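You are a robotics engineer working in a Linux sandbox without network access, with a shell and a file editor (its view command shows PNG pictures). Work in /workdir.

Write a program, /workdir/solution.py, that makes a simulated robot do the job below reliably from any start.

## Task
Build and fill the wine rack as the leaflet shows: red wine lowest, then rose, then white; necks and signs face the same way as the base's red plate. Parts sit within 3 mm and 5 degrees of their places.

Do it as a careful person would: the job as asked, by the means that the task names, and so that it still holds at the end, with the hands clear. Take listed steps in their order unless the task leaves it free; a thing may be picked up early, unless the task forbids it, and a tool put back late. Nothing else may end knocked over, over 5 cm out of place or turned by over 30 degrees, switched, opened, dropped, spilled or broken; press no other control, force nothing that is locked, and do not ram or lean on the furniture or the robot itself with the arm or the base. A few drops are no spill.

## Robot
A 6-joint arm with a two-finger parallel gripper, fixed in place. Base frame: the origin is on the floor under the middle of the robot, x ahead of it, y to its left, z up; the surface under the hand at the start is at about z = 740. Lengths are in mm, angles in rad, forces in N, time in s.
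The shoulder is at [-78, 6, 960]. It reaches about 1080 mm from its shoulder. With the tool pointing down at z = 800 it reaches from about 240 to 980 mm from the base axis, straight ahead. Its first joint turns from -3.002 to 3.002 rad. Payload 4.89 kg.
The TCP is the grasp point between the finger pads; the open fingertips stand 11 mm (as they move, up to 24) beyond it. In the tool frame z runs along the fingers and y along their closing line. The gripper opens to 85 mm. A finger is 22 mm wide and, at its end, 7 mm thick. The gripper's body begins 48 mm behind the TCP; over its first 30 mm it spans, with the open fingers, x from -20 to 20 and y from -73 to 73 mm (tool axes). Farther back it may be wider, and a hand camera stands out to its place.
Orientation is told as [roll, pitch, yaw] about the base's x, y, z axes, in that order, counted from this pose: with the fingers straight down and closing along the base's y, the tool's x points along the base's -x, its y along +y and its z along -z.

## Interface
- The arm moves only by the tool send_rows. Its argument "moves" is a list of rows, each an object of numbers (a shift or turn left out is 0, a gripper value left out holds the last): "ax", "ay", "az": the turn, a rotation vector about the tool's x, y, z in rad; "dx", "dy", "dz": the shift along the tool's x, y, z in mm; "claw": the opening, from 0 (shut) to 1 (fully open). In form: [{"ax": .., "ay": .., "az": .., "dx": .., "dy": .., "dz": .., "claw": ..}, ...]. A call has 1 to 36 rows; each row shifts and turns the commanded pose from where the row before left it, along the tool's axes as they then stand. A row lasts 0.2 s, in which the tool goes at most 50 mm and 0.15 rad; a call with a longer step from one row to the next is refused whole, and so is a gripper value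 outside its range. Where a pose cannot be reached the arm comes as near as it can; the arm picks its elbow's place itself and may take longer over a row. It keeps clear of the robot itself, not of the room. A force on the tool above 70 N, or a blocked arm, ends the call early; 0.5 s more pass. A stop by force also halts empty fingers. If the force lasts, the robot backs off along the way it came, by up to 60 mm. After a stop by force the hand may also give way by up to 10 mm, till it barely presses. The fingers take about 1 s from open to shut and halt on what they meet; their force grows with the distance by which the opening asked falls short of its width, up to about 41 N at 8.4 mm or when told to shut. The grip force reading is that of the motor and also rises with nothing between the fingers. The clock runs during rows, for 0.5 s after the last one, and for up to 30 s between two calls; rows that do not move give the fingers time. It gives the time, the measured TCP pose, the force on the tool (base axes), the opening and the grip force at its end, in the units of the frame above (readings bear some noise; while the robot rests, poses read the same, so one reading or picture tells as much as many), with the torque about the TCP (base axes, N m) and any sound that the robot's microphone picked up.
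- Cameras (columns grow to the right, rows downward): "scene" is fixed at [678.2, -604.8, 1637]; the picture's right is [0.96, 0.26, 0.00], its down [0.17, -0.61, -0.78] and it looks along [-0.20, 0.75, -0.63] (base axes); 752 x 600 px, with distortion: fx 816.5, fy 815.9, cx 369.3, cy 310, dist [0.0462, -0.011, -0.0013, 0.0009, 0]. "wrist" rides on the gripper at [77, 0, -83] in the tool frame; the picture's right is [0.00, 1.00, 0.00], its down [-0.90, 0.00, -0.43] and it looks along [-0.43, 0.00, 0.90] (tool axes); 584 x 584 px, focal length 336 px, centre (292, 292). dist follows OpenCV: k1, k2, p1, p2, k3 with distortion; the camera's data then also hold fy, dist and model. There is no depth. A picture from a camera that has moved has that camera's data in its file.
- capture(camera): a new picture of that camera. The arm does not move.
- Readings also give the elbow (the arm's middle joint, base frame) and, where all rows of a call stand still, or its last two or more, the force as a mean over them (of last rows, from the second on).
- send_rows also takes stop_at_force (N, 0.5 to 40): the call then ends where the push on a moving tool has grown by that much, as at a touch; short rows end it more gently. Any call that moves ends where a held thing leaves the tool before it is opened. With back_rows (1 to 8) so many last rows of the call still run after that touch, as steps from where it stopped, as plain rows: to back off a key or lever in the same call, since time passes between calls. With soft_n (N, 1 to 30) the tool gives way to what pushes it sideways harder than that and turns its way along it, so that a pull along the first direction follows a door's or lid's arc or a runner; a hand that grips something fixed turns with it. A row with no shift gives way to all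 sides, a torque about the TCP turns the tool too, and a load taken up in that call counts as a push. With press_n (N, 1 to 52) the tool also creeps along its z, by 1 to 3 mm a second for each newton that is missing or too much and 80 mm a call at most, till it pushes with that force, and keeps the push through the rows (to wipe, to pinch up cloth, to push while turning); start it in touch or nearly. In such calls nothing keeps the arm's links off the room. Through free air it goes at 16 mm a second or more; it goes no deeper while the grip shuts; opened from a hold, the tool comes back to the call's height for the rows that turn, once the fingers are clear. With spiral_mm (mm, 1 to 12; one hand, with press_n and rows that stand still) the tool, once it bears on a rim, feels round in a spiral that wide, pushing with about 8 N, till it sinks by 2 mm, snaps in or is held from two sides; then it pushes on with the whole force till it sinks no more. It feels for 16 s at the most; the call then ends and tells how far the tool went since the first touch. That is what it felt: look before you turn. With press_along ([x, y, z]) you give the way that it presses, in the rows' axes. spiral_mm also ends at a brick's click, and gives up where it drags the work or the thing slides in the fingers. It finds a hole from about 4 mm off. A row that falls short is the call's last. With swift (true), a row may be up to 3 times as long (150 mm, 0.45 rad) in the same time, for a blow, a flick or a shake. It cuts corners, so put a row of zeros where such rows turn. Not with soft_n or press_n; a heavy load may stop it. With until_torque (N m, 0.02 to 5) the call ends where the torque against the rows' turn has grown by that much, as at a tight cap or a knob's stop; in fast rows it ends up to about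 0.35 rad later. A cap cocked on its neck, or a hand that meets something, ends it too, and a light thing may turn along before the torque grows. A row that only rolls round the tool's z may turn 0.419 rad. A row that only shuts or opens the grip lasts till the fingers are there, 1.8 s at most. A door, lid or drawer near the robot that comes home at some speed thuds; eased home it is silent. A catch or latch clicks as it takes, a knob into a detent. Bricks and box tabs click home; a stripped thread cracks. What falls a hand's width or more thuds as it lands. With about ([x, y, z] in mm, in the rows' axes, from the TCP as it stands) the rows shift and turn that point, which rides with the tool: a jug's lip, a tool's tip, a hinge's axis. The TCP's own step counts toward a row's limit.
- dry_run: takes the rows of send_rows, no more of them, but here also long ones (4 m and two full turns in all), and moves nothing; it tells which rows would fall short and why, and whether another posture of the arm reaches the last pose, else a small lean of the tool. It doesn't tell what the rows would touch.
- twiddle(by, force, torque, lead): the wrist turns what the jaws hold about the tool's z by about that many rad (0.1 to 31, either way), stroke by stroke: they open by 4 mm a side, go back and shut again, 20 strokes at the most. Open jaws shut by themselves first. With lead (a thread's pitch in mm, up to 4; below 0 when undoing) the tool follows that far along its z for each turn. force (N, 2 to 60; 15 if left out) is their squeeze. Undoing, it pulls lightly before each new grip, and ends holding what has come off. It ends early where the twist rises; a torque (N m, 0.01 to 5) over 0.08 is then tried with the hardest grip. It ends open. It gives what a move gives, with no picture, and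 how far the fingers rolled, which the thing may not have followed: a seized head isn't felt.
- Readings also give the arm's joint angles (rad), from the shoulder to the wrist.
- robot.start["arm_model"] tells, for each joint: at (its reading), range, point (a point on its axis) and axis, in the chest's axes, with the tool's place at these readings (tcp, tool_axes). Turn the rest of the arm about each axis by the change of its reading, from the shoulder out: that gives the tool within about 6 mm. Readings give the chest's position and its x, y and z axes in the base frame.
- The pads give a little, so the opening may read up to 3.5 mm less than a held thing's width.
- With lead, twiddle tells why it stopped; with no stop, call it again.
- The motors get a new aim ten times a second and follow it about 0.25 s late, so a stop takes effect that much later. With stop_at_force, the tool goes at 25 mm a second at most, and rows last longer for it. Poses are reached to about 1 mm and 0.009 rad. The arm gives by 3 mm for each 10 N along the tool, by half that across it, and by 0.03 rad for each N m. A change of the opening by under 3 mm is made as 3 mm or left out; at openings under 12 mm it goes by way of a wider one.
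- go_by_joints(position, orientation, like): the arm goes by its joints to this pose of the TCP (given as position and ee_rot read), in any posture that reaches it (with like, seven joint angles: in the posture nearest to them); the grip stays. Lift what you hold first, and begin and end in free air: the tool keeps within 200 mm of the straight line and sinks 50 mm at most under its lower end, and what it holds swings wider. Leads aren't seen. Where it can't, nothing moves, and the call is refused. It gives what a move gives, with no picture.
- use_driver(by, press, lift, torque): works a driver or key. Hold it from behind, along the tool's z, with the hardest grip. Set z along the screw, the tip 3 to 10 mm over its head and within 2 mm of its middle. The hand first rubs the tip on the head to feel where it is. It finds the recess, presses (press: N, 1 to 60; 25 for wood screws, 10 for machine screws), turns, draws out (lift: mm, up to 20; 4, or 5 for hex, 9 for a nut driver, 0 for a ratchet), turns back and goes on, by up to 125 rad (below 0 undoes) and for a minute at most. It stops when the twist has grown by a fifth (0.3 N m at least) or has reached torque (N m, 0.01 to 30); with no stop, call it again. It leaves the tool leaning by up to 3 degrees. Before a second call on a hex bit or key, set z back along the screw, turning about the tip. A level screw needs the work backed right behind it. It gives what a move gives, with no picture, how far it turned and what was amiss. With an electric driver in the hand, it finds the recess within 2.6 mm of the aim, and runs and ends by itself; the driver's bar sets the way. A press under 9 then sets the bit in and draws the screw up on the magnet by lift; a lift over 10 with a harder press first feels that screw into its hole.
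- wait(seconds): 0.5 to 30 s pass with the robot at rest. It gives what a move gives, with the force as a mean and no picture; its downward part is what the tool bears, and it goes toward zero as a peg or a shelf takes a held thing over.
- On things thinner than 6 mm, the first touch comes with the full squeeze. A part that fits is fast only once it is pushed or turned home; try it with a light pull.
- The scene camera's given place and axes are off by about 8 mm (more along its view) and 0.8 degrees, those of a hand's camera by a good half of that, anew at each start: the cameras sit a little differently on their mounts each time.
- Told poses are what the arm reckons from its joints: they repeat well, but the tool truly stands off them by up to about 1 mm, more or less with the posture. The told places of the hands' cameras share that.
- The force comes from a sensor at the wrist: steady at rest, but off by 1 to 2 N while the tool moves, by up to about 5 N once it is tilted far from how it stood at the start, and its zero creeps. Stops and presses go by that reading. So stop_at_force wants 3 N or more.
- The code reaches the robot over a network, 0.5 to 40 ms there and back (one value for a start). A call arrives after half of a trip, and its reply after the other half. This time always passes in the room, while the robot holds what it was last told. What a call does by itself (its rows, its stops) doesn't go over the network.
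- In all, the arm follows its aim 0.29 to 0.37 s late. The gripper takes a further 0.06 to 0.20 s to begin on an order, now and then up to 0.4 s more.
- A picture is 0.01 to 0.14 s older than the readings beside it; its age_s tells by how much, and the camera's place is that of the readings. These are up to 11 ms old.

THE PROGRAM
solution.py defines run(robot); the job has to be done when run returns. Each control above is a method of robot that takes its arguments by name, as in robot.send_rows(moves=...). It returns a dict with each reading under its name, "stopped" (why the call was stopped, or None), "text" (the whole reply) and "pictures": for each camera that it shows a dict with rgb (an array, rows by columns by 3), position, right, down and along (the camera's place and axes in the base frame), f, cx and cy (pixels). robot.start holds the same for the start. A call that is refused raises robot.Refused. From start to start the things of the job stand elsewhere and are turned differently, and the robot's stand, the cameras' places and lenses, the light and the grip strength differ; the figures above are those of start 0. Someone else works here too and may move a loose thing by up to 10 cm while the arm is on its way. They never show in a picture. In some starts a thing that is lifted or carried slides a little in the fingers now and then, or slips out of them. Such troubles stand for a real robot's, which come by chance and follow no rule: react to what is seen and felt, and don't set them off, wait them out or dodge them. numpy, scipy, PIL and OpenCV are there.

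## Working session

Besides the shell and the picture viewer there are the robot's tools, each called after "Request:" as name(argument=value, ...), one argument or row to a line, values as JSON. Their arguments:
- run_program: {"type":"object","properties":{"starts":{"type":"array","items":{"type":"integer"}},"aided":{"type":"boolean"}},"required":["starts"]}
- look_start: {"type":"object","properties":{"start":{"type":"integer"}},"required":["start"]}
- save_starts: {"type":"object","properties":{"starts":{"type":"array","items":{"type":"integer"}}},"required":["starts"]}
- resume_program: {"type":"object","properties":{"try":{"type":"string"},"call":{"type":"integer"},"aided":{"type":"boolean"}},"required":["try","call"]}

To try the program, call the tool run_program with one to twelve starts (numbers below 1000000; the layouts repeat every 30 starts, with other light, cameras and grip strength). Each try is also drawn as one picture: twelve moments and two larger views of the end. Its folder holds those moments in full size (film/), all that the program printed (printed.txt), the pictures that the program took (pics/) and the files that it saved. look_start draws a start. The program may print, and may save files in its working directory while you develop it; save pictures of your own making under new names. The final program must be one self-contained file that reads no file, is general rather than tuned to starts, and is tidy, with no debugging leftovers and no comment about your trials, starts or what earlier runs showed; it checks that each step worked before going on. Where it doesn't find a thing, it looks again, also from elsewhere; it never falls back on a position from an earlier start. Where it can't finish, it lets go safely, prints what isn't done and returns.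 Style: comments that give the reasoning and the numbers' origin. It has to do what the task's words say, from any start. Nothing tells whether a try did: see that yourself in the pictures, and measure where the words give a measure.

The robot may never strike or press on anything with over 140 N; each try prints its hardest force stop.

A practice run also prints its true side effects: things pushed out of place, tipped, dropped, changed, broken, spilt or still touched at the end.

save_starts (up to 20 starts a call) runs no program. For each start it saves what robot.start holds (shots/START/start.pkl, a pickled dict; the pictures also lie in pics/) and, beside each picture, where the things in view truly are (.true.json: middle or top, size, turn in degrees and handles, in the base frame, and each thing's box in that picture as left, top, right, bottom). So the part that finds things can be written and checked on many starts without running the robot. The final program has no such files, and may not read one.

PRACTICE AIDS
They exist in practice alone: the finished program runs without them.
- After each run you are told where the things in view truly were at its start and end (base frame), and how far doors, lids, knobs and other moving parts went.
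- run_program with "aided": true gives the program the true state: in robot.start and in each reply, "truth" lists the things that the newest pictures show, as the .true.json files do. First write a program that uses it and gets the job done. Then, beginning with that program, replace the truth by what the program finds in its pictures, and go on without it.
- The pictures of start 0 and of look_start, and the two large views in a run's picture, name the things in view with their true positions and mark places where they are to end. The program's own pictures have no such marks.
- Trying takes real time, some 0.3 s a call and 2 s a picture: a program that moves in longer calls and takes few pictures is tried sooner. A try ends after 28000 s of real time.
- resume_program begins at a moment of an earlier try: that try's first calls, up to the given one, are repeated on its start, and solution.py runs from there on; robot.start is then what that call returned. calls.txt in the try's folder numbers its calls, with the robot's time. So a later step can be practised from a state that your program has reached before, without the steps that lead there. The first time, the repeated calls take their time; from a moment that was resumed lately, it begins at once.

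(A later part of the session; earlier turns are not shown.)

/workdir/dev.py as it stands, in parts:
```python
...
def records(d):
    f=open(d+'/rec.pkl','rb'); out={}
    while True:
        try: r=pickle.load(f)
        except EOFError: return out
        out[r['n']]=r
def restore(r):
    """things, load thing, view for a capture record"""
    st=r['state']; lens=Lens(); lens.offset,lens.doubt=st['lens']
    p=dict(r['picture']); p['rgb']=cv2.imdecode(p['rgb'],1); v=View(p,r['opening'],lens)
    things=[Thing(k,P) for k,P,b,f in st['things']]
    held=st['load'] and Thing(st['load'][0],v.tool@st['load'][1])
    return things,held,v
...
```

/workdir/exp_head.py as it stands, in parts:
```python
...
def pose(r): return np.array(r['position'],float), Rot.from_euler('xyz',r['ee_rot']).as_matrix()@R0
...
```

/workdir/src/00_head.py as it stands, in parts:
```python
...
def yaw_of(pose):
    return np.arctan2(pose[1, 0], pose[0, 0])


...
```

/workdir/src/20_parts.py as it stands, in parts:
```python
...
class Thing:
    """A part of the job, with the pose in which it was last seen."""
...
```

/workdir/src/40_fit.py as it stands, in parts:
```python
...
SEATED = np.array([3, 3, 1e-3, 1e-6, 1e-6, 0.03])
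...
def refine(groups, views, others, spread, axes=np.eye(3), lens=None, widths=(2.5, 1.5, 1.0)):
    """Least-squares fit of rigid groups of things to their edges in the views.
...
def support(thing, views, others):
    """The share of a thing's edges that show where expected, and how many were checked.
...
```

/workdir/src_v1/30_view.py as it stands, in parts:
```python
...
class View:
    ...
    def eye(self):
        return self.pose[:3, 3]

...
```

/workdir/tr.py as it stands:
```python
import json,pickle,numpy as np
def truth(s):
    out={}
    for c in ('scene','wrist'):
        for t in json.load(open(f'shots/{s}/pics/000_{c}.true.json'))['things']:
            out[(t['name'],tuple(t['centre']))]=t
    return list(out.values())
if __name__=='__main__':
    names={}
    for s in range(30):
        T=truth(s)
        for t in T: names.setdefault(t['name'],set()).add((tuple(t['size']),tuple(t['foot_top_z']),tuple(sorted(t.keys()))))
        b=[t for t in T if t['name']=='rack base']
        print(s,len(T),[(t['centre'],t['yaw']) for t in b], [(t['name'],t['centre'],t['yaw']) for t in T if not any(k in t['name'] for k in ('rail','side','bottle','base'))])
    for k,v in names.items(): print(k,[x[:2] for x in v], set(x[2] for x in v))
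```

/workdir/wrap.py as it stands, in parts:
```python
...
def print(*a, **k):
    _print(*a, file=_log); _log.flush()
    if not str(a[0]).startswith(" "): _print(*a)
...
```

View /workdir/v/a.png

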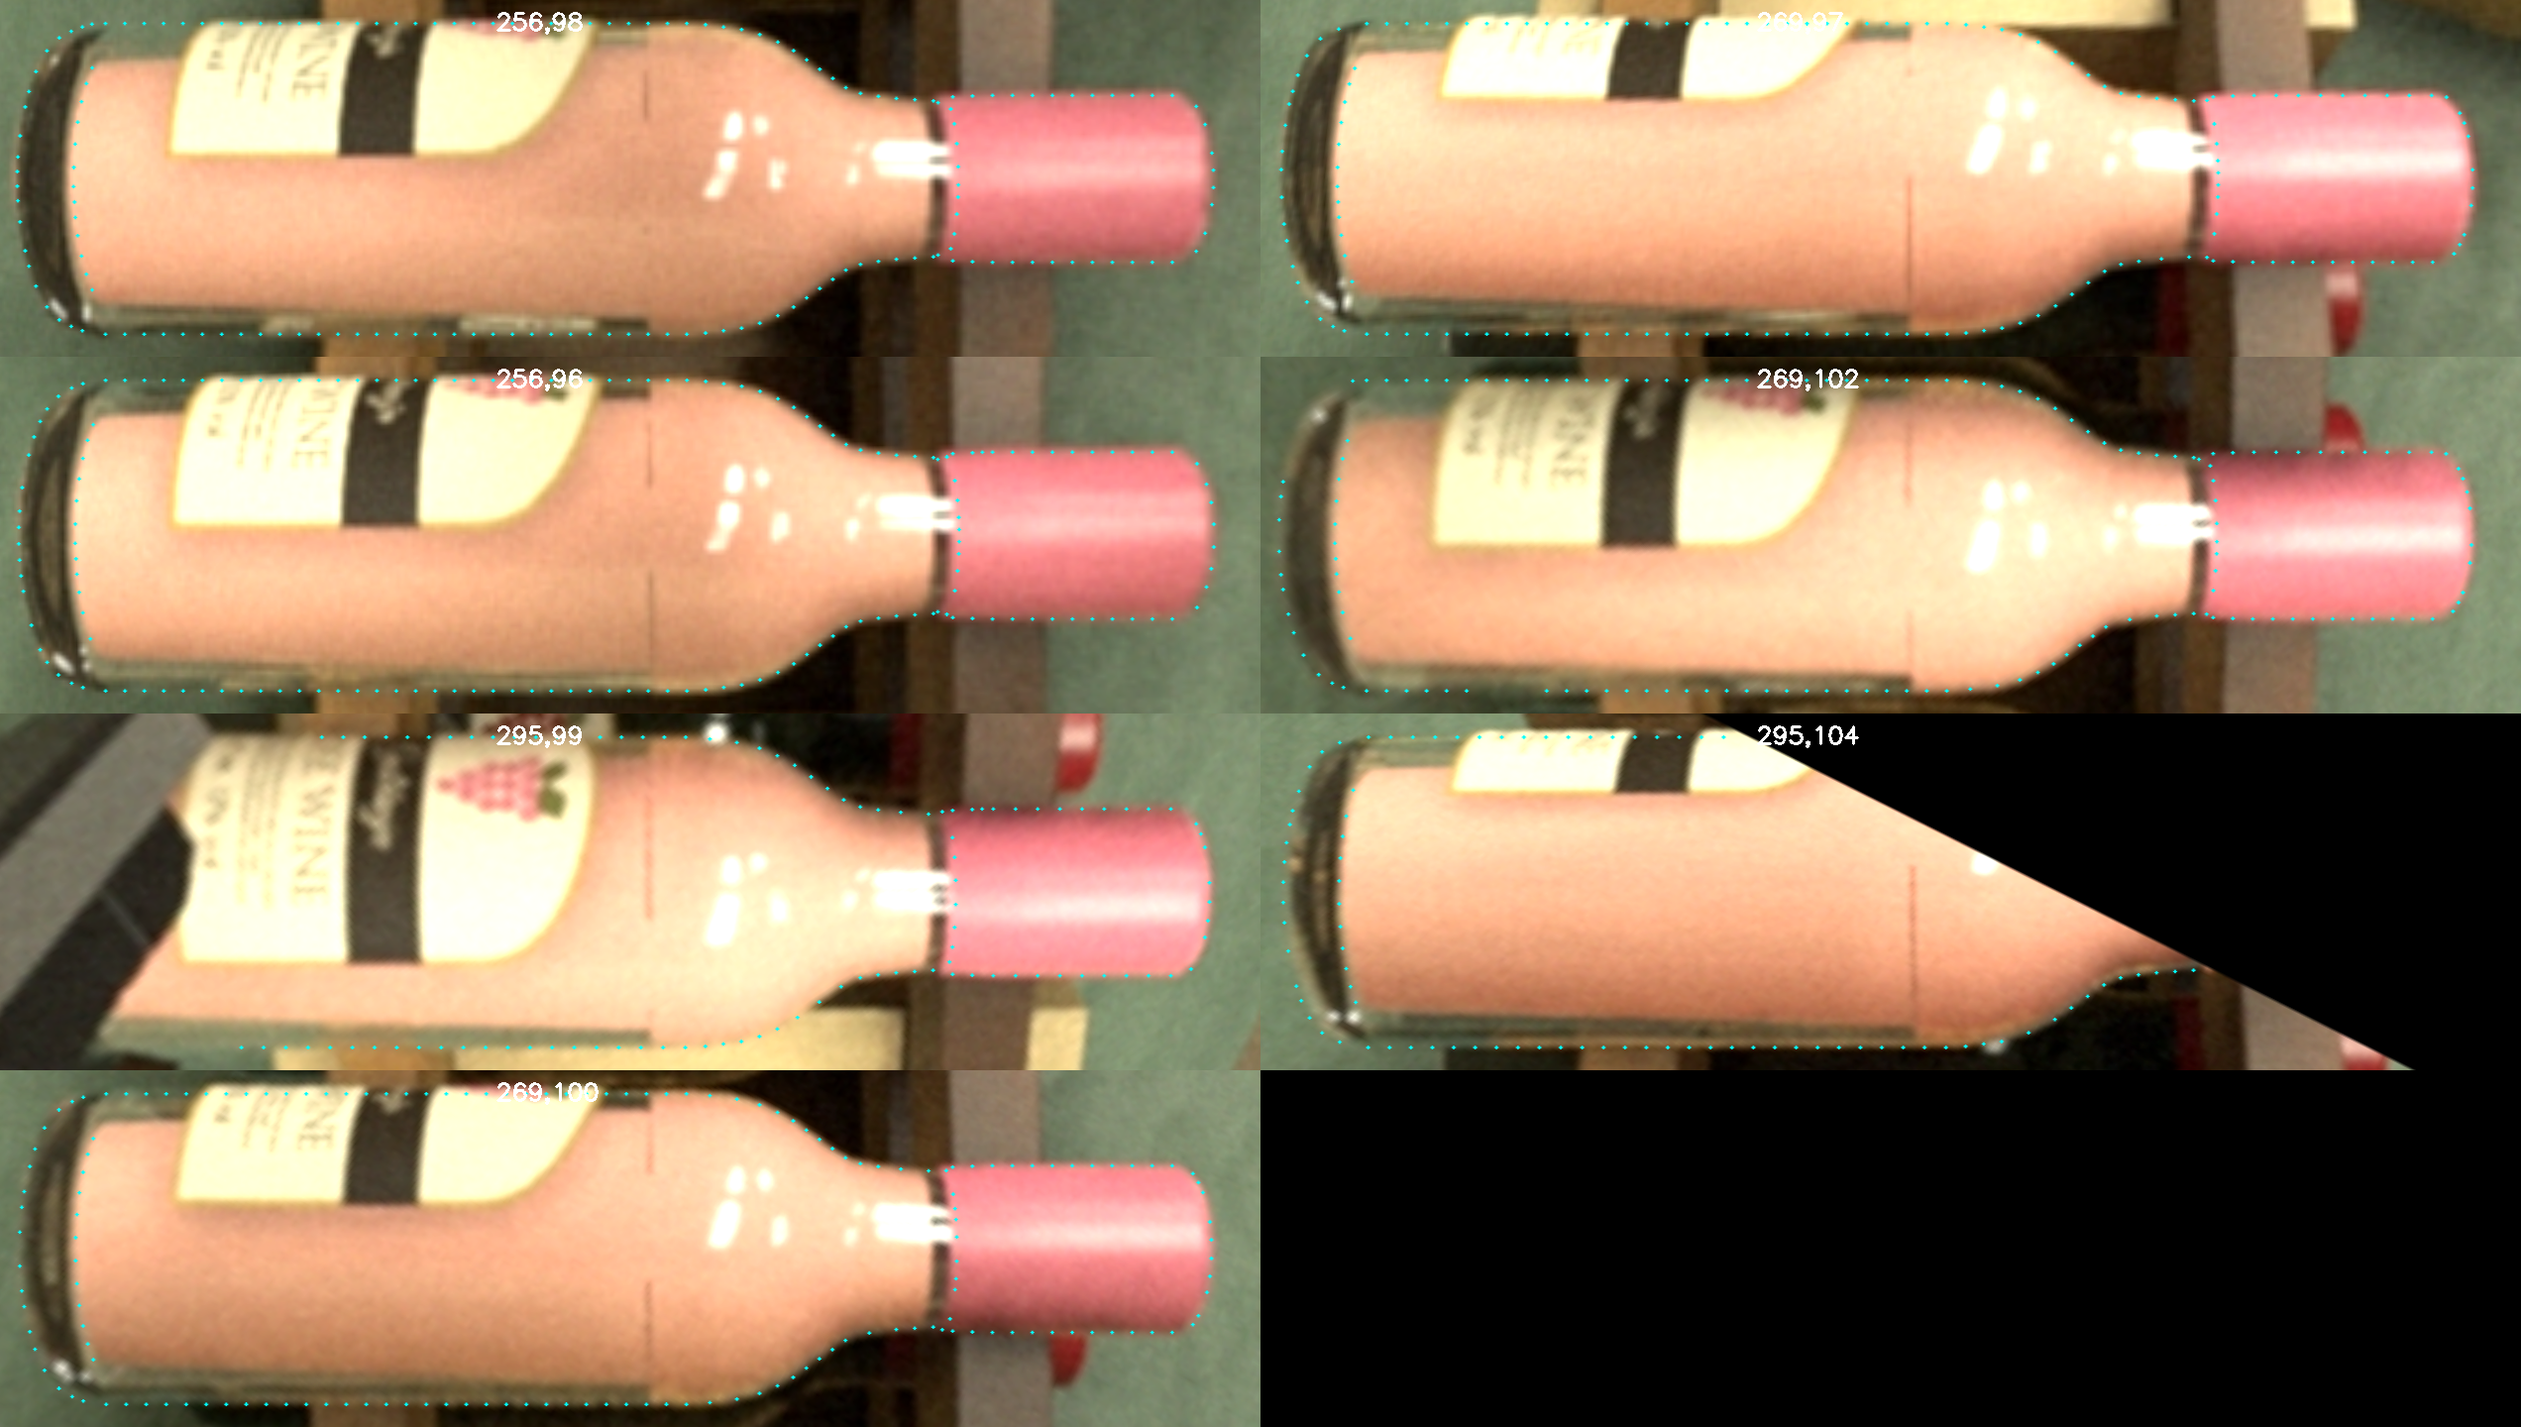

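```bash
cd /workdir && cat > q.py <<'E'
from dev import *
for s in (124,126,149,132):
    R=records(f'runs/022_start{s}'); last=-1; print(s); out=[]
    for n,r in R.items():
        st=r['state']
        if not st or not st['things']: continue
        B=[P for k,P,b,f in st['things'] if k=='base'][0]; built=[(k,P,b) for k,P,b,f in st['things'] if b is not None]
        if len(built)!=last and built:
            last=len(built); k,P,b=built[-1]
            off=B[:3,:3].T@(Thing(k,P).middle-Thing(k,B@b).middle)
            out.append(f"{k[:4]} {B[0,3]:.1f},{B[1,3]:.1f} [{off[0]:.1f},{off[1]:.1f}]")
    print('; '.join(out))
E
python q.py
```

```text
124
oak  413.8,596.8 [0.4,0.1]; dark 413.8,596.4 [-0.2,0.1]; red  413.9,596.2 [-0.3,-0.7]; red  413.6,596.8 [0.8,-1.0]; side 414.2,596.2 [0.3,0.1]; side 413.5,596.6 [0.2,0.1]; oak  413.6,595.8 [0.1,-0.3]; dark 413.4,595.9 [0.1,0.3]; rose 413.7,595.9 [-0.1,0.6]; rose 413.6,596.0 [0.4,0.4]; side 413.4,595.7 [0.2,0.6]; side 412.9,596.5 [0.1,-0.6]; oak  413.0,595.7 [-0.2,-0.4]; dark 413.0,595.8 [-0.1,-0.1]; whit 412.8,595.6 [-0.1,0.6]; whit 413.0,596.1 [0.1,0.0]; side 413.1,595.8 [0.3,-0.2]; side 412.5,596.0 [-0.2,0.0]; blac 412.9,595.5 [-0.0,-0.0]; red  412.5,595.1 [0.3,0.4]
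126
oak  598.5,473.9 [0.6,0.1]; dark 598.4,474.1 [-0.0,0.4]; red  598.2,473.8 [0.5,0.5]; red  598.5,474.1 [0.3,0.6]; side 598.5,473.8 [0.1,-0.1]; side 598.7,474.6 [-0.6,0.4]; oak  598.6,474.2 [-0.2,0.4]; dark 598.8,474.3 [-0.2,0.4]; rose 598.7,474.4 [-0.3,-1.3]; rose 599.0,474.9 [-0.1,-0.2]; side 598.9,475.0 [-0.8,-0.2]; side 599.2,475.1 [-0.2,0.1]; oak  599.0,475.0 [-0.0,-0.1]; dark 598.8,475.2 [0.2,0.3]; whit 598.9,475.2 [-0.3,0.8]; whit 599.2,475.5 [0.1,-0.4]; side 599.0,475.2 [0.0,0.4]; side 598.9,475.3 [-0.3,0.4]; blac 599.0,475.4 [-0.0,-0.1]; red  598.7,475.5 [0.4,0.2]
149
oak  557.6,573.2 [0.3,0.1]; dark 557.5,573.2 [0.4,-0.1]; red  557.1,573.7 [0.5,-0.2]; red  557.5,573.6 [0.5,0.5]; side 557.7,573.8 [-0.3,-0.4]; side 557.5,573.5 [-0.1,0.5]; oak  557.4,574.0 [0.3,0.0]; dark 557.6,573.4 [0.6,-0.2]; rose 557.7,574.1 [0.1,0.6]; rose 557.8,574.1 [0.1,0.2]; side 558.2,574.4 [-0.1,-0.0]; side 557.9,574.2 [-0.2,0.1]; oak  558.3,574.1 [0.3,0.1]; dark 558.6,574.1 [0.2,-0.3]; whit 558.6,574.7 [-0.2,0.1]; whit 558.9,574.6 [0.2,-1.8]; side 558.5,574.4 [-0.5,0.2]; side 558.3,574.0 [-0.0,0.4]; blac 558.6,574.3 [-0.2,0.1]; red  559.2,574.1 [-0.1,0.3]
132
oak  537.3,544.5 [0.3,-0.0]; dark 537.4,544.5 [-0.4,-0.5]; red  537.3,544.4 [-0.4,-0.6]; red  537.4,544.5 [-0.1,-0.1]; side 537.8,544.6 [0.1,-0.0]; side 537.6,544.6 [-0.0,-0.1]; oak  537.6,544.7 [-0.5,0.2]; dark 537.2,544.8 [-0.6,0.3]; rose 537.5,544.8 [-0.2,0.5]; rose 537.3,545.1 [0.4,-0.1]; side 537.6,544.3 [-0.3,0.2]; side 537.5,544.9 [-0.3,0.3]; oak  537.6,545.0 [-0.1,0.3]; dark 537.3,544.8 [0.2,-0.1]; whit 536.7,545.1 [-0.6,-0.3]; whit 537.1,544.6 [-0.4,-1.6]; side 537.3,545.0 [-0.3,0.3]; side 537.3,544.8 [-0.7,0.5]; blac 537.0,545.0 [-0.5,1.1]; red  536.6,544.9 [-1.4,1.2]
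```

```bash
cd /workdir && cat > q.py <<'E'
from dev import *
for s in (124,149):
    R=records(f'runs/022_start{s}'); print(s)
    for n,r in R.items():
        if r['name']!='capture' or not r['state']['things'] or r['state']['load']: continue
        things,held,v=restore(r); b=[t for t in things if t.kind=='base'][0]
        if not(R.get(n-3) and R[n-3]['state'] and R[n-3]['state']['load'] and R[n-3]['state']['move'][1] is not None): continue
        p0=b.pose; c0=support(b,[v],things)[1]
        refine([[b]],[v],things,SEATED,widths=(3,2,1.5,1))
        nb=sum(x[2] is not None for x in r['state']['things'])
        print(n,nb,'model',p0[:2,3].round(1),'base only',b.pose[:2,3].round(1),np.round(support(b,[v],things),2),'spin',round(np.degrees(yaw_of(v.tool))),'eye',v.eye.round())
E
python q.py
```

```text
124
51 0 model [414.3 596.7] base only [413.8 596.8] [  0.89 471.  ] spin 150 eye [ 447.  641. 1040.]
70 1 model [413.8 597. ] base only [413.3 596.3] [  0.96 228.  ] spin -33 eye [ 348.  492. 1118.]
87 1 model [413.9 596.3] base only [413.9 596.6] [  0.86 392.  ] spin 150 eye [ 379.  552. 1044.]
105 2 model [413.6 596.1] base only [413.8 596.2] [  0.89 360.  ] spin 90 eye [ 386.  628. 1070.]
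142 3 model [414.3 596.6] base only [413.5 596.8] [  0.9 294. ] spin -150 eye [ 450.  577. 1070.]
160 4 model [414.4 596.4] base only [414.5 596.4] [  0.88 167.  ] spin -150 eye [ 341.  651. 1079.]
178 5 model [414.  596.6] base only [413.3 597. ] [ 0.92 95.  ] spin -90 eye [ 487.  540. 1079.]
197 6 model [413.9 596. ] base only [413.8 596.5] [  0.94 143.  ] spin 120 eye [ 445.  640. 1118.]
216 7 model [413.9 596.4] base only [413.8 596.8] [  0.8 130. ] spin 120 eye [ 381.  553. 1122.]
234 8 model [412.9 595.8] base only [414.  596.1] [ 0.85 61.  ] spin 90 eye [ 386.  627. 1148.]
252 8 model [413.6 596.2] base only [413.5 595.5] [ 0.61 62.  ] spin -180 eye [ 386.  624. 1149.]
288 9 model [413.9 596.2] base only [413.6 596.5] [ 0.69 30.  ] spin 180 eye [ 449.  578. 1148.]
306 10 model [413.6 596.1] base only [414.1 595.8] [ 1. 24.] spin -180 eye [ 338.  650. 1158.]
324 11 model [413.2 596.5] base only [413.5 597.1] [ 1. 31.] spin -90 eye [ 488.  541. 1157.]
381 12 model [413.1 595.7] base only [413.7 596.4] [ 1. 13.] spin 120 eye [ 445.  640. 1196.]
399 13 model [412.9 596.3] base only [413.5 596.9] [ 0.88 39.  ] spin 120 eye [ 379.  552. 1200.]
437 14 model [412.6 595.6] base only [412.7 595.6] [0. 1.] spin 90 eye [ 385.  627. 1227.]
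474 15 model [413.1 596.2] base only [412.3 596.8] [0. 1.] spin -60 eye [ 450.  579. 1225.]
494 16 model [413.4 596. ] base only [413.8 595.7] [ 0.95 20.  ] spin 180 eye [ 339.  651. 1236.]
512 17 model [413.1 596.2] base only [412.7 596.5] [ 1. 20.] spin -60 eye [ 487.  540. 1235.]
530 18 model [412.9 595.6] base only [413.6 596.6] [1. 5.] spin 120 eye [ 445.  640. 1293.]
549 19 model [412.9 595.8] base only [413.3 596.3] [ 1. 15.] spin 120 eye [ 378.  553. 1273.]
149
97 0 model [557.3 573.1] base only [557.6 573.2] [  0.87 445.  ] spin -180 eye [ 519.  615. 1039.]
115 1 model [557.3 573. ] base only [557.4 573.3] [  0.85 374.  ] spin -90 eye [ 594.  542. 1043.]
133 2 model [557.2 573.7] base only [557.3 573.6] [  0.87 306.  ] spin 150 eye [ 584.  612. 1070.]
151 3 model [557.3 573.9] base only [557.7 573.5] [  0.84 316.  ] spin 150 eye [ 531.  551. 1069.]
169 4 model [557.  573.4] base only [557.8 573.9] [  0.87 165.  ] spin 120 eye [ 625.  640. 1079.]
187 5 model [557.6 573.2] base only [557.5 573.1] [ 0.99 99.  ] spin -30 eye [ 491.  502. 1079.]
205 6 model [557.1 573.4] base only [557.1 573.3] [  0.82 140.  ] spin 180 eye [ 520.  616. 1117.]
223 7 model [557.3 573.5] base only [557. 573.] [  0.86 128.  ] spin -60 eye [ 591.  539. 1121.]
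241 8 model [557.6 574.4] base only [558.1 573.1] [ 0.82 53.  ] spin 150 eye [ 585.  611. 1147.]
263 9 model [557.8 574. ] base only [557.5 573.6] [ 1. 23.] spin 120 eye [ 532.  547. 1148.]
281 10 model [557.4 574.3] base only [557.6 574.6] [ 0.96 26.  ] spin 120 eye [ 625.  642. 1156.]
293 11 model [558.2 574.4] base only [558.1 574.5] [ 0.55 24.  ] spin 147 eye [ 462.  450. 1176.]
319 11 model [557.3 574.4] base only [557. 574.] [ 1. 24.] spin 120 eye [ 503.  505. 1156.]
337 12 model [557.6 573.9] base only [557.6 574. ] [ 0.91 11.  ] spin 150 eye [ 523.  613. 1196.]
355 13 model [558.1 573.6] base only [557.2 573.4] [ 0.8 38. ] spin -60 eye [ 592.  539. 1199.]
374 14 model [558.3 574.5] base only [557.3 573.5] [0.25 4.  ] spin 120 eye [ 586.  610. 1225.]
392 14 model [558.3 574.3] base only [557.5 573.4] [ 0.67 12.  ] spin 120 eye [ 587.  609. 1225.]
411 15 model [558.5 574.2] base only [558.3 574. ] [0. 1.] spin 120 eye [ 533.  549. 1225.]
429 15 model [558.8 574.1] base only [558.8 574.1] [0. 0.] spin 120 eye [ 534.  549. 1225.]
447 16 model [558.8 573.4] base only [558.7 573.3] [ 1. 19.] spin 0 eye [ 614.  638. 1234.]
465 17 model [558.4 573.8] base only [557.7 573. ] [ 0.96 23.  ] spin -30 eye [ 493.  501. 1234.]
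483 18 model [558.1 574.1] base only [557.5 574.6] [1. 7.] spin -30 eye [ 509.  607. 1291.]
501 19 model [558.3 574.1] base only [558.5 573.9] [ 1. 16.] spin -30 eye [ 595.  536. 1272.]
```

```bash
cd /workdir && grep -h "gripped" runs/022_*/log.txt | awk '{n=split($0,a,"["); split(a[3],b," "); if (b[1]+0>2) print}'; grep -B6 "SHORT" runs/022_start138/log.txt runs/022_start124/log.txt | grep "#"; grep -B8 "black sign does not" runs/022_start136/log.txt; cat > q.py <<'E'
from dev import *
for s in (138,124):
    R=records(f'runs/022_start{s}')
    for n,r in R.items():
        if r['name']=='send_rows' and r['args']['moves'][0].get('claw')==0 and r['reading']['contact_force'][2]>6:
            for m in range(n-2,n+3):
                q=R[m]
                if 'reading' in q:
                    d=q['reading']; print(s,m,d['position'],d['ee_rot'],d['contact_force'],d['ft_torque'],d['gripper_width'],len(q['args']['moves']),np.sum([[x[k] for k in('dx','dy','dz')] for x in q['args']['moves']],0), d['text'][-0:0])
E
python q.py
```

```text
   gripped None 16.0 29.5 [-0.8 -2.2  2.2] [2.032 0.008]
   gripped None 51.9 28.1 [-2.3 -0.1 12. ] [9.12  0.011]
runs/022_start138/log.txt-  # 210
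runs/022_start138/log.txt-  # 212
runs/022_start124/log.txt-  # 65 stopped: stopped in row 16: the force on the tool changed by as much as was asked; the commanded pose now lies on the row's line, as far along as the tool got
   down [ 0.21 -0.63 -0.21] [-0.3  1.5  7.1]
  # 419
   locate base 20 0.92 765.0 [0.665 0.002]
   locate red sign 1 0.93 161.0 [0.447 0.005]
   seat 0.8
   locate red sign 1 0.87 161.0 [0.189 0.003]
   sits red sign True [-0.18 -0.05 -0.  ] 0.003
   locate black sign 1 1.0 139.0 [4.874 0.008]
The black sign does not sit well.
138 213 [540.3, 687.9, 874.2] [0.003, -0.925, -0.022] [-1.1, 1.5, -0.2] [-0.14, -0.12, -0.15] 73.9 4 [-0.041  1.038 24.126] 
138 214 [585.8, 689.7, 848.2] [0.011, -0.932, -0.031] [-1.0, 1.3, -0.4] [-0.1, -0.13, -0.13] 73.9 13 [ 0.221 -0.363 60.18 ] 
138 215 [586.3, 687.2, 846.7] [0.014, -0.932, -0.037] [-2.3, -0.1, 12.0] [-0.05, -0.22, -0.17] 51.9 2 [0. 0. 0.] 
138 216 [588.4, 686.9, 871.9] [-0.002, -0.921, -0.023] [-1.2, 1.6, -3.9] [-0.14, -0.16, -0.16] 51.9 7 [-27.296   0.284 -20.27 ] 
138 217 [588.4, 686.9, 871.9] [-0.002, -0.921, -0.023] [-1.2, 2.0, -4.2] [-0.16, -0.18, -0.2] 51.9 2 [0. 0. 0.] 
```

```bash
cd /workdir && ls && wc -l src/*.py && cat src/00_head.py src/10_kin.py src/20_parts.py
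```

```text
S.pkl
c1.py
c2.py
c3.py
c4.py
c5.py
c6.py
c7.py
c8.py
c9.py
cal.pkl
cases.py
d1.py
d2.py
d3.py
d4.py
d5.py
dev.py
e.py
e1.py
e2.py
e3.py
e4.py
e5.py
ed.py
exp_head.py
fake.py
geo.py
h1.py
h2.py
h3.py
kin.py
lay
lg.sh
mk.sh
mkexp.sh
mkres.py
mont.py
o1.txt
o2.txt
okq.pkl
old_90_job.txt
pics
q.py
rect.py
runs
shots
solution.py
src
src_v1
start0
t1.py
t10.py
t2.py
t3.py
t4.py
t5.py
t6.py
t7.py
t8.py
t9.py
tr.py
v
wrap.py
x1.py
x2.py
x3.py
x5.py
    86 src/00_head.py
    63 src/10_kin.py
   200 src/20_parts.py
   153 src/30_view.py
   165 src/40_fit.py
   258 src/50_find.py
   190 src/55_hunt.py
   106 src/60_arm.py
   142 src/70_space.py
   266 src/80_look.py
   462 src/85_plan.py
   238 src/90_job.py
  2329 total
"""Build the wine rack of the leaflet and fill it.

Each of the three levels takes an oak rail (back), a dark rail (front, over the
red plate), two bottles (necks to the front) and two side boards; the two signs
go on top. The notches leave 0.6 mm of play and have 2 mm chamfers, so every
part is measured with the hand camera by fitting its edges: on the table, in
the fingers, and once more in the rack. Lengths are in mm, angles in rad.
"""
import collections
import functools
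import itertools

import cv2
import numpy as np
from scipy.optimize import least_squares
from scipy.spatial.transform import Rotation

# ---------------------------------------------------------------- geometry

EX, EY, EZ = np.eye(3)


def turn(vector):
    return cv2.Rodrigues(np.asarray(vector, float))[0]


def turn_of(matrix):
    return Rotation.from_matrix(matrix).as_rotvec()


def turn_onto(a, b):
    """The least turn that takes one unit vector to another."""
    axis = np.cross(a, b) if a @ b > -0.9999 else EX
    return turn(unit(axis) * np.arccos(np.clip(a @ b, -1, 1)))


def frame(place=(0, 0, 0), axes=np.eye(3)):
    """A pose as a 4 x 4 matrix."""
    pose = np.eye(4)
    pose[:3, :3], pose[:3, 3] = axes, place
    return pose


def level_frame(x, y, z, yaw):
    return frame((x, y, z), turn(EZ * yaw))


def inverse(pose):
    return frame(-pose[:3, :3].T @ pose[:3, 3], pose[:3, :3].T)


def apply(pose, points):
    return np.asarray(points, float) @ pose[:3, :3].T + pose[:3, 3]


def shifted(pose, by):
    return frame(pose[:3, 3] + by, pose[:3, :3])


def blend(a, b, share):
    """The pose that lies this share of the way from a to b."""
    twist = turn_of(a[:3, :3].T @ b[:3, :3])
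    return frame(a[:3, 3] + share * (b[:3, 3] - a[:3, 3]), a[:3, :3] @ turn(share * twist))


def gap(a, b):
    """Distance and angle between two poses."""
    return norm(b[:3, 3] - a[:3, 3]), norm(turn_of(a[:3, :3].T @ b[:3, :3]))


def yaw_of(pose):
    return np.arctan2(pose[1, 0], pose[0, 0])


def wrap(angle, period=2 * np.pi):
    return (angle + period / 2) % period - period / 2


def norm(v):
    return np.sqrt(np.einsum("...i,...i", v, v))


def unit(v):
    return v / np.maximum(norm(v), 1e-9)[..., None]


# ---------------------------------------------------------------- the arm's kinematics

DOWN = np.diag([-1.0, 1.0, -1.0])  # the tool's axes at ee_rot = 0
# Link sizes as robot.start["arm_model"] gives them: the first joint's axis at
# shoulder height, upper arm, forearm, the wrist's two offsets, wrist to TCP.
HUB = np.array([60.0, 0.0, 960.0])
UPPER_ARM, FOREARM, WRIST_ASIDE, WRIST_AHEAD, HAND_LENGTH = 425.0, 392.0, 134.0, 100.0, 242.0
# The joints' ranges, cut to where dry_run lets the arm pass its own body. The elbow also keeps
# off full stretch and the fifth joint off zero, where the arm would swing wildly for a small step.
JOINT_LOW = np.array([-1.25, -0.7, 0.15, 0.2, 0.35, -3.02])
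JOINT_HIGH = np.array([2.15, 1.9, 2.7, 4.6, 2.54, 3.02])


def arm_points(q):
    """The tool's pose, and elbow, forearm's end and both wrist centres."""
    out = np.array([np.cos(q[0]), np.sin(q[0]), 0.0])
    aside = np.array([-out[1], out[0], 0.0])
    elbow = HUB + UPPER_ARM * (np.sin(q[1]) * out + np.cos(q[1]) * EZ)
    end = elbow + FOREARM * (np.sin(q[1] + q[2]) * out + np.cos(q[1] + q[2]) * EZ)
    pitch = q[1] + q[2] - q[3]
    first = end + WRIST_ASIDE * aside
    second = first + WRIST_AHEAD * (np.cos(pitch) * out - np.sin(pitch) * EZ)
    axes = (turn(EZ * q[0]) @ turn(EY * pitch) @ turn(EX * (np.pi / 2 - q[4]))
            @ turn(-EZ * q[5]) @ DOWN)
    return frame(second + HAND_LENGTH * axes[:, 2], axes), elbow, end, first, second


def joints_for(pose):
    """The joint angles for a tool pose in the start's posture, or None."""
    axes = pose[:3, :3]
    wrist = pose[:3, 3] - HAND_LENGTH * axes[:, 2] - HUB
    radius = np.hypot(wrist[0], wrist[1])
    if radius < WRIST_ASIDE + 80:  # nearer, the hand would meet the arm's foot
        return None
    q0 = np.arctan2(wrist[1], wrist[0]) - np.arcsin(WRIST_ASIDE / radius)
    out = np.array([np.cos(q0), np.sin(q0), 0.0])
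    ahead = unit(np.cross(axes[:, 2], [-out[1], out[0], 0.0]))
    pitch = np.arctan2(-ahead[2], ahead @ out)
    end = wrist - WRIST_AHEAD * ahead
    a, b = end @ out, end[2]
    bend = (a * a + b * b - UPPER_ARM ** 2 - FOREARM ** 2) / (2 * UPPER_ARM * FOREARM)
    if abs(bend) > 1:
        return None
    q2 = np.arccos(bend)
    q1 = np.arctan2(a, b) - np.arctan2(FOREARM * np.sin(q2), UPPER_ARM + FOREARM * bend)
    q3 = wrap(q1 + q2 - pitch - 1.8) + 1.8
    rest = (turn(EZ * q0) @ turn(EY * pitch)).T @ axes @ DOWN
    q = np.array([q0, q1, q2, q3, np.pi / 2 - np.arctan2(-rest[1, 2], rest[2, 2]),
                  np.arctan2(rest[0, 1], rest[0, 0])])
    return q if np.all((q > JOINT_LOW) & (q < JOINT_HIGH)) else None


def strain(q):
    """A cost for joints near the ends of their ranges, where a small correction may be out of reach."""
    spare = np.minimum(q - JOINT_LOW, JOINT_HIGH - q)
    return np.maximum(1 - spare / 0.22, 0).sum() * 3 if spare.min() > 0.03 else np.inf


def bearing(point):
    """Direction of a point as seen from the arm's first axis."""
    return np.arctan2(point[1] - HUB[1], point[0] - HUB[0])


# ---------------------------------------------------------------- the parts

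# Sizes were measured in rectified side views. A part's origin is the middle of
# its underside; x runs along it, y through its thickness and z up.
THICK = 16.0
NOTCH_HALF, NOTCH_DEEP, CHAMFER = 8.6, 6.0, 2.0
BOARD_X, RAIL_Y, CRADLE_X = 92.0, 55.0, 40.0  # where boards, rails and bottles lie in the rack
BOTTLE_R, CAP_R, BOTTLE_LENGTH, CAP_FROM = 26.0, 14.0, 188.0, 146.4
BOTTLE_SIDE = np.array([(0, 22), (1.2, 24.6), (5, BOTTLE_R), (105, BOTTLE_R), (114, 24.8), (120, 22.3), (131, 14.6),
                        (137, 13.6), (CAP_FROM - 0.1, 13), (CAP_FROM, 13.7), (153, CAP_R), (186.5, CAP_R),
                        (187.5, 12.4)])  # height and radius
WINE_RIM = (9.4, 24.0)  # where the wine seems to end: a stronger edge than the foot, and easily taken for it


def notch(x, mouth, floor):
    """Outline of a chamfered notch, from left to right."""
    lead = mouth + np.sign(floor - mouth) * CHAMFER
    half = [(NOTCH_HALF + CHAMFER, mouth), (NOTCH_HALF + 1e-3, lead), (NOTCH_HALF, floor)]
    return [(x - d, z) for d, z in half] + [(x + d, z) for d, z in half[::-1]]


def cradle(radius, floor, mouth):
    """Outline of a round cradle, from left to right."""
    angles = np.linspace(-1, 1, 7) * np.arccos(1 - (mouth - floor) / radius)
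    return list(zip(CRADLE_X + radius * np.sin(angles), floor + radius * (1 - np.cos(angles))))


def mirrored(half):
    return np.array([(-x, z) for x, z in half[::-1]] + half, float)


class Prism:
    """A slab cut to an upper and a lower outline (each given for x > 0)."""

    def __init__(self, upper, lower, thick=THICK, pose=np.eye(4)):
        self.upper, self.lower, self.pose = mirrored(upper), mirrored(lower), pose
        self.low = np.array([self.lower[0, 0], -thick / 2, self.lower[:, 1].min()])
        self.high = np.array([self.lower[-1, 0], thick / 2, self.upper[:, 1].max()])
        ring = np.vstack([self.lower, self.upper[::-1]])
        ring = np.c_[ring[:, 0], np.zeros(len(ring)), ring[:, 1]]
        after = np.roll(ring, -1, 0)
        outward = unit(np.cross(EY, after - ring))
        edges = []  # each as two ends and the normals of its two faces
        for a, b, face, before in zip(ring, after, outward, np.roll(outward, 1, 0)):
            side = EY * thick / 2
            edges += [(a + side, b + side, face, EY), (a - side, b - side, face, -EY)]
            if face @ before < 0.8:  # a flatter crease does not show
                edges.append((a - side, a + side, face, before))
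        self.edges = np.array(edges) @ pose[:3, :3].T
        self.edges[:, :2] += pose[:3, 3]

    def hides(self, eye, points, grown):
        """Which of the points lie behind this slab (all in the part's axes)."""
        into = inverse(self.pose)
        eye, way = apply(into, eye), apply(into, points) - apply(into, eye)
        way[np.abs(way) < 1e-9] = 1e-9
        cuts = np.array([(self.low - grown - eye) / way, (self.high + grown - eye) / way])
        enter, leave = np.maximum(cuts.min(0).max(1), 0), np.minimum(cuts.max(0).min(1), 1)
        hidden = enter < leave
        steps = enter[hidden, None] + (leave - enter)[hidden, None] * np.linspace(0, 1, 16)
        x = eye[0] + steps * way[hidden, :1]
        z = eye[2] + steps * way[hidden, 2:]
        under = np.minimum(np.interp(x - grown, *self.upper.T), np.interp(x + grown, *self.upper.T))
        over = np.maximum(np.interp(x - grown, *self.lower.T), np.interp(x + grown, *self.lower.T))
        hidden[hidden] = ((z < under + grown) & (z > over - grown)).any(1)
        return hidden


def bar(half, height, notch_x, top):
    return [Prism(top + [(half, height)], notch(notch_x, 0, NOTCH_DEEP) + [(half, 0)])]


PLATE = 18.0  # the base's plate, without its two cleats
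LEAN = np.radians(30.8)
PRISMS = {
    "oak rail": bar(118, 36, BOARD_X, cradle(27.0, 22, 36) + notch(BOARD_X, 36, 30)),
    "dark rail": bar(118, 44, BOARD_X, cradle(14.6, 34, 44) + notch(BOARD_X, 44, 30)),
    "side board": bar(81, 66, RAIL_Y, notch(RAIL_Y, 66, 60)),
    "red sign": bar(118, 34, BOARD_X, []),
    "black sign": bar(118, 72, BOARD_X, []),
    "base": [Prism([(125, PLATE)], [(125, 0)], 180)] + [
        Prism(notch(RAIL_Y, 36, 30) + [(81, 36)], [(81, PLATE)], pose=level_frame(x, 0, 0, np.pi / 2))
        for x in (-BOARD_X, BOARD_X)],
    # The leaflet's face leans back from its lower edge, which is 6 mm over the table; it faces its -y.
    "leaflet": [Prism([(212, 300)], [(212, 0)], 0.1, frame(6 * EZ, turn(-EX * LEAN)))],
}
WINES = ("red wine", "rose wine", "white wine")


class Thing:
    """A part of the job, with the pose in which it was last seen."""

    def __init__(self, kind, pose):
        self.kind, self.pose = kind, pose
        self.is_bottle = kind in WINES
        self.faced = True  # whether the model's front is known to be the thing's
        self.level = True  # whether it rests squarely on the table, on whichever side
        self.moves = 0  # how often it was picked up
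        self.misfits = 0  # how often it was found to sit badly in the rack
        if self.is_bottle:
            self.low = np.array([-BOTTLE_R, -BOTTLE_R, 0])
            self.high = np.array([BOTTLE_R, BOTTLE_R, BOTTLE_LENGTH])
        elif kind == "leaflet":  # with the foot behind it
            self.low, self.high = np.array([-212.0, 0, 0]), np.array([212.0, 210, 265])
        else:
            self.low, self.high = PRISMS[kind][0].low, PRISMS[kind][0].high.copy()
            self.high[2] = PRISMS[kind][-1].high[2]

    @property
    def middle(self):
        return apply(self.pose, (self.low + self.high) / 2)

    @property
    def upright(self):
        return self.pose[2, 2] > 0.7

    def corners(self):
        return apply(self.pose, list(itertools.product(*zip(self.low, self.high))))

    def resting(self, up):
        """Its pose over the origin of a table, with this direction of its own pointing up."""
        axes = turn_onto(up, EZ)
        height = BOTTLE_R if self.is_bottle and abs(up[2]) < 0.5 else np.abs(up) @ (self.high - self.low) / 2
        return frame(height * EZ - axes @ (self.low + self.high) / 2, axes)

    def distance(self, points):
        """How far the points are outside of it (notches and cradles count as filled); below zero inside."""
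        p = apply(inverse(self.pose), points)
        if self.is_bottle:
            beyond = [np.stack([norm(p[..., :2]) - np.interp(p[..., 2], *BOTTLE_SIDE.T),
                                np.abs(p[..., 2] - BOTTLE_LENGTH / 2) - BOTTLE_LENGTH / 2], -1)]
        elif self.kind == "leaflet":
            beyond = [np.maximum(self.low - p, p - self.high)]
            beyond[0][..., 1] = np.maximum(p[..., 1] - self.high[1], p @ [0, -np.cos(LEAN), np.sin(LEAN)] - 3)
        else:
            local = [(prism, apply(inverse(prism.pose), p)) for prism in PRISMS[self.kind]]
            beyond = [np.maximum(prism.low - q, q - prism.high) for prism, q in local]
        return np.min([norm(np.maximum(out, 0)) + np.minimum(out.max(-1), 0) for out in beyond], 0)

    def hides(self, eye, points, grown):
        """Which points the thing, grown by so much, hides from the eye."""
        way = unit(points - eye)
        along = way @ (self.middle - eye)
        near = norm(self.middle - eye - way * along[:, None]) < norm(self.high - self.low) / 2 + 5
        hidden = np.zeros(len(points), bool)
        if not near.any():
            return hidden
        if self.is_bottle:
            reach = np.minimum(along[near, None] + np.linspace(-100, 100, 41), norm(points[near] - eye)[:, None])
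            hidden[near] = (self.distance(eye + way[near, None] * reach[..., None]) < grown).any(1)
        else:
            into = inverse(self.pose)
            for prism in PRISMS[self.kind]:
                hidden[near] |= prism.hides(apply(into, eye), apply(into, points[near]), grown)
        return hidden

    def outline(self, eye, pitch):
        """Points on the edges that face the eye, `pitch` rad apart, and their directions."""
        eye = apply(inverse(self.pose), eye)
        if self.is_bottle:
            ends = bottle_edges(eye, clear=self.kind != "red wine")
        else:
            edges = np.vstack([prism.edges for prism in PRISMS[self.kind]])
            facing = np.einsum("ijk,ik->ij", edges[:, 2:], eye - edges[:, 0]) > 0
            ends = edges[facing.any(1), :2]
        span = ends[:, 1] - ends[:, 0]
        length = np.cumsum(norm(unit(ends[:, 1] - eye) - unit(ends[:, 0] - eye)) / pitch)
        count = np.diff(np.round(length), prepend=0).astype(int)
        edge = np.repeat(np.arange(len(ends)), count)
        share = (np.arange(len(edge)) - (np.cumsum(count) - count)[edge] + 0.5) / count[edge]
        points = ends[edge, 0] + span[edge] * share[:, None]
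        return apply(self.pose, points), unit(span[edge]) @ self.pose[:3, :3].T


def bottle_edges(eye, clear):
    """The bottle's contour, the cap's lower rim and, in clear glass, the wine's, as short lines in its axes.

    Each cone of the profile turns away from the eye at some angle round the
    axis; the contour runs along it there, and along the rims from cone to cone.
    """
    toward, far = np.arctan2(eye[1], eye[0]), max(np.hypot(eye[0], eye[1]), 1e-3)
    z, radius = BOTTLE_SIDE.T
    cosine = (radius[:-1] + np.diff(radius) / np.diff(z) * (eye[2] - z[:-1])) / far
    angle = np.arccos(np.clip(np.r_[eye[2] - z[0], cosine * 1e-6, z[-1] - eye[2]] * 1e6, -1, 1))
    lines = [((k, angle[k + 1]), (k + 1, angle[k + 1])) for k in np.flatnonzero(np.abs(cosine) < 1)]
    for k in range(len(z)):
        if z[k] == CAP_FROM or not 125 < z[k] < 150:  # the neck is hollow, so its rims make no contour
            first, last = (0, np.pi) if z[k] == CAP_FROM else angle[k:k + 2]
            arc = np.linspace(first, last, int(abs(last - first) / 0.3) + 2)
            lines += [((k, a), (k, b)) for a, b in zip(arc, arc[1:])]
    lines = np.array(lines)
    index, angle = np.tile(lines[..., 0].astype(int), (2, 1)), toward + np.vstack([lines[..., 1], -lines[..., 1]])
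    z, radius = z[index], radius[index]
    if clear and abs(eye[2] - WINE_RIM[0]) < 1.3 * (far - BOTTLE_R):  # seen more steeply, the glass displaces it
        arc = toward + np.linspace(-0.9, 0.9, 7)
        angle = np.vstack([angle, np.c_[arc[:-1], arc[1:]]])
        z, radius = [np.vstack([rows, np.full((6, 2), value)]) for rows, value in zip((z, radius), WINE_RIM)]
    return np.dstack([radius * np.cos(angle), radius * np.sin(angle), z])
```

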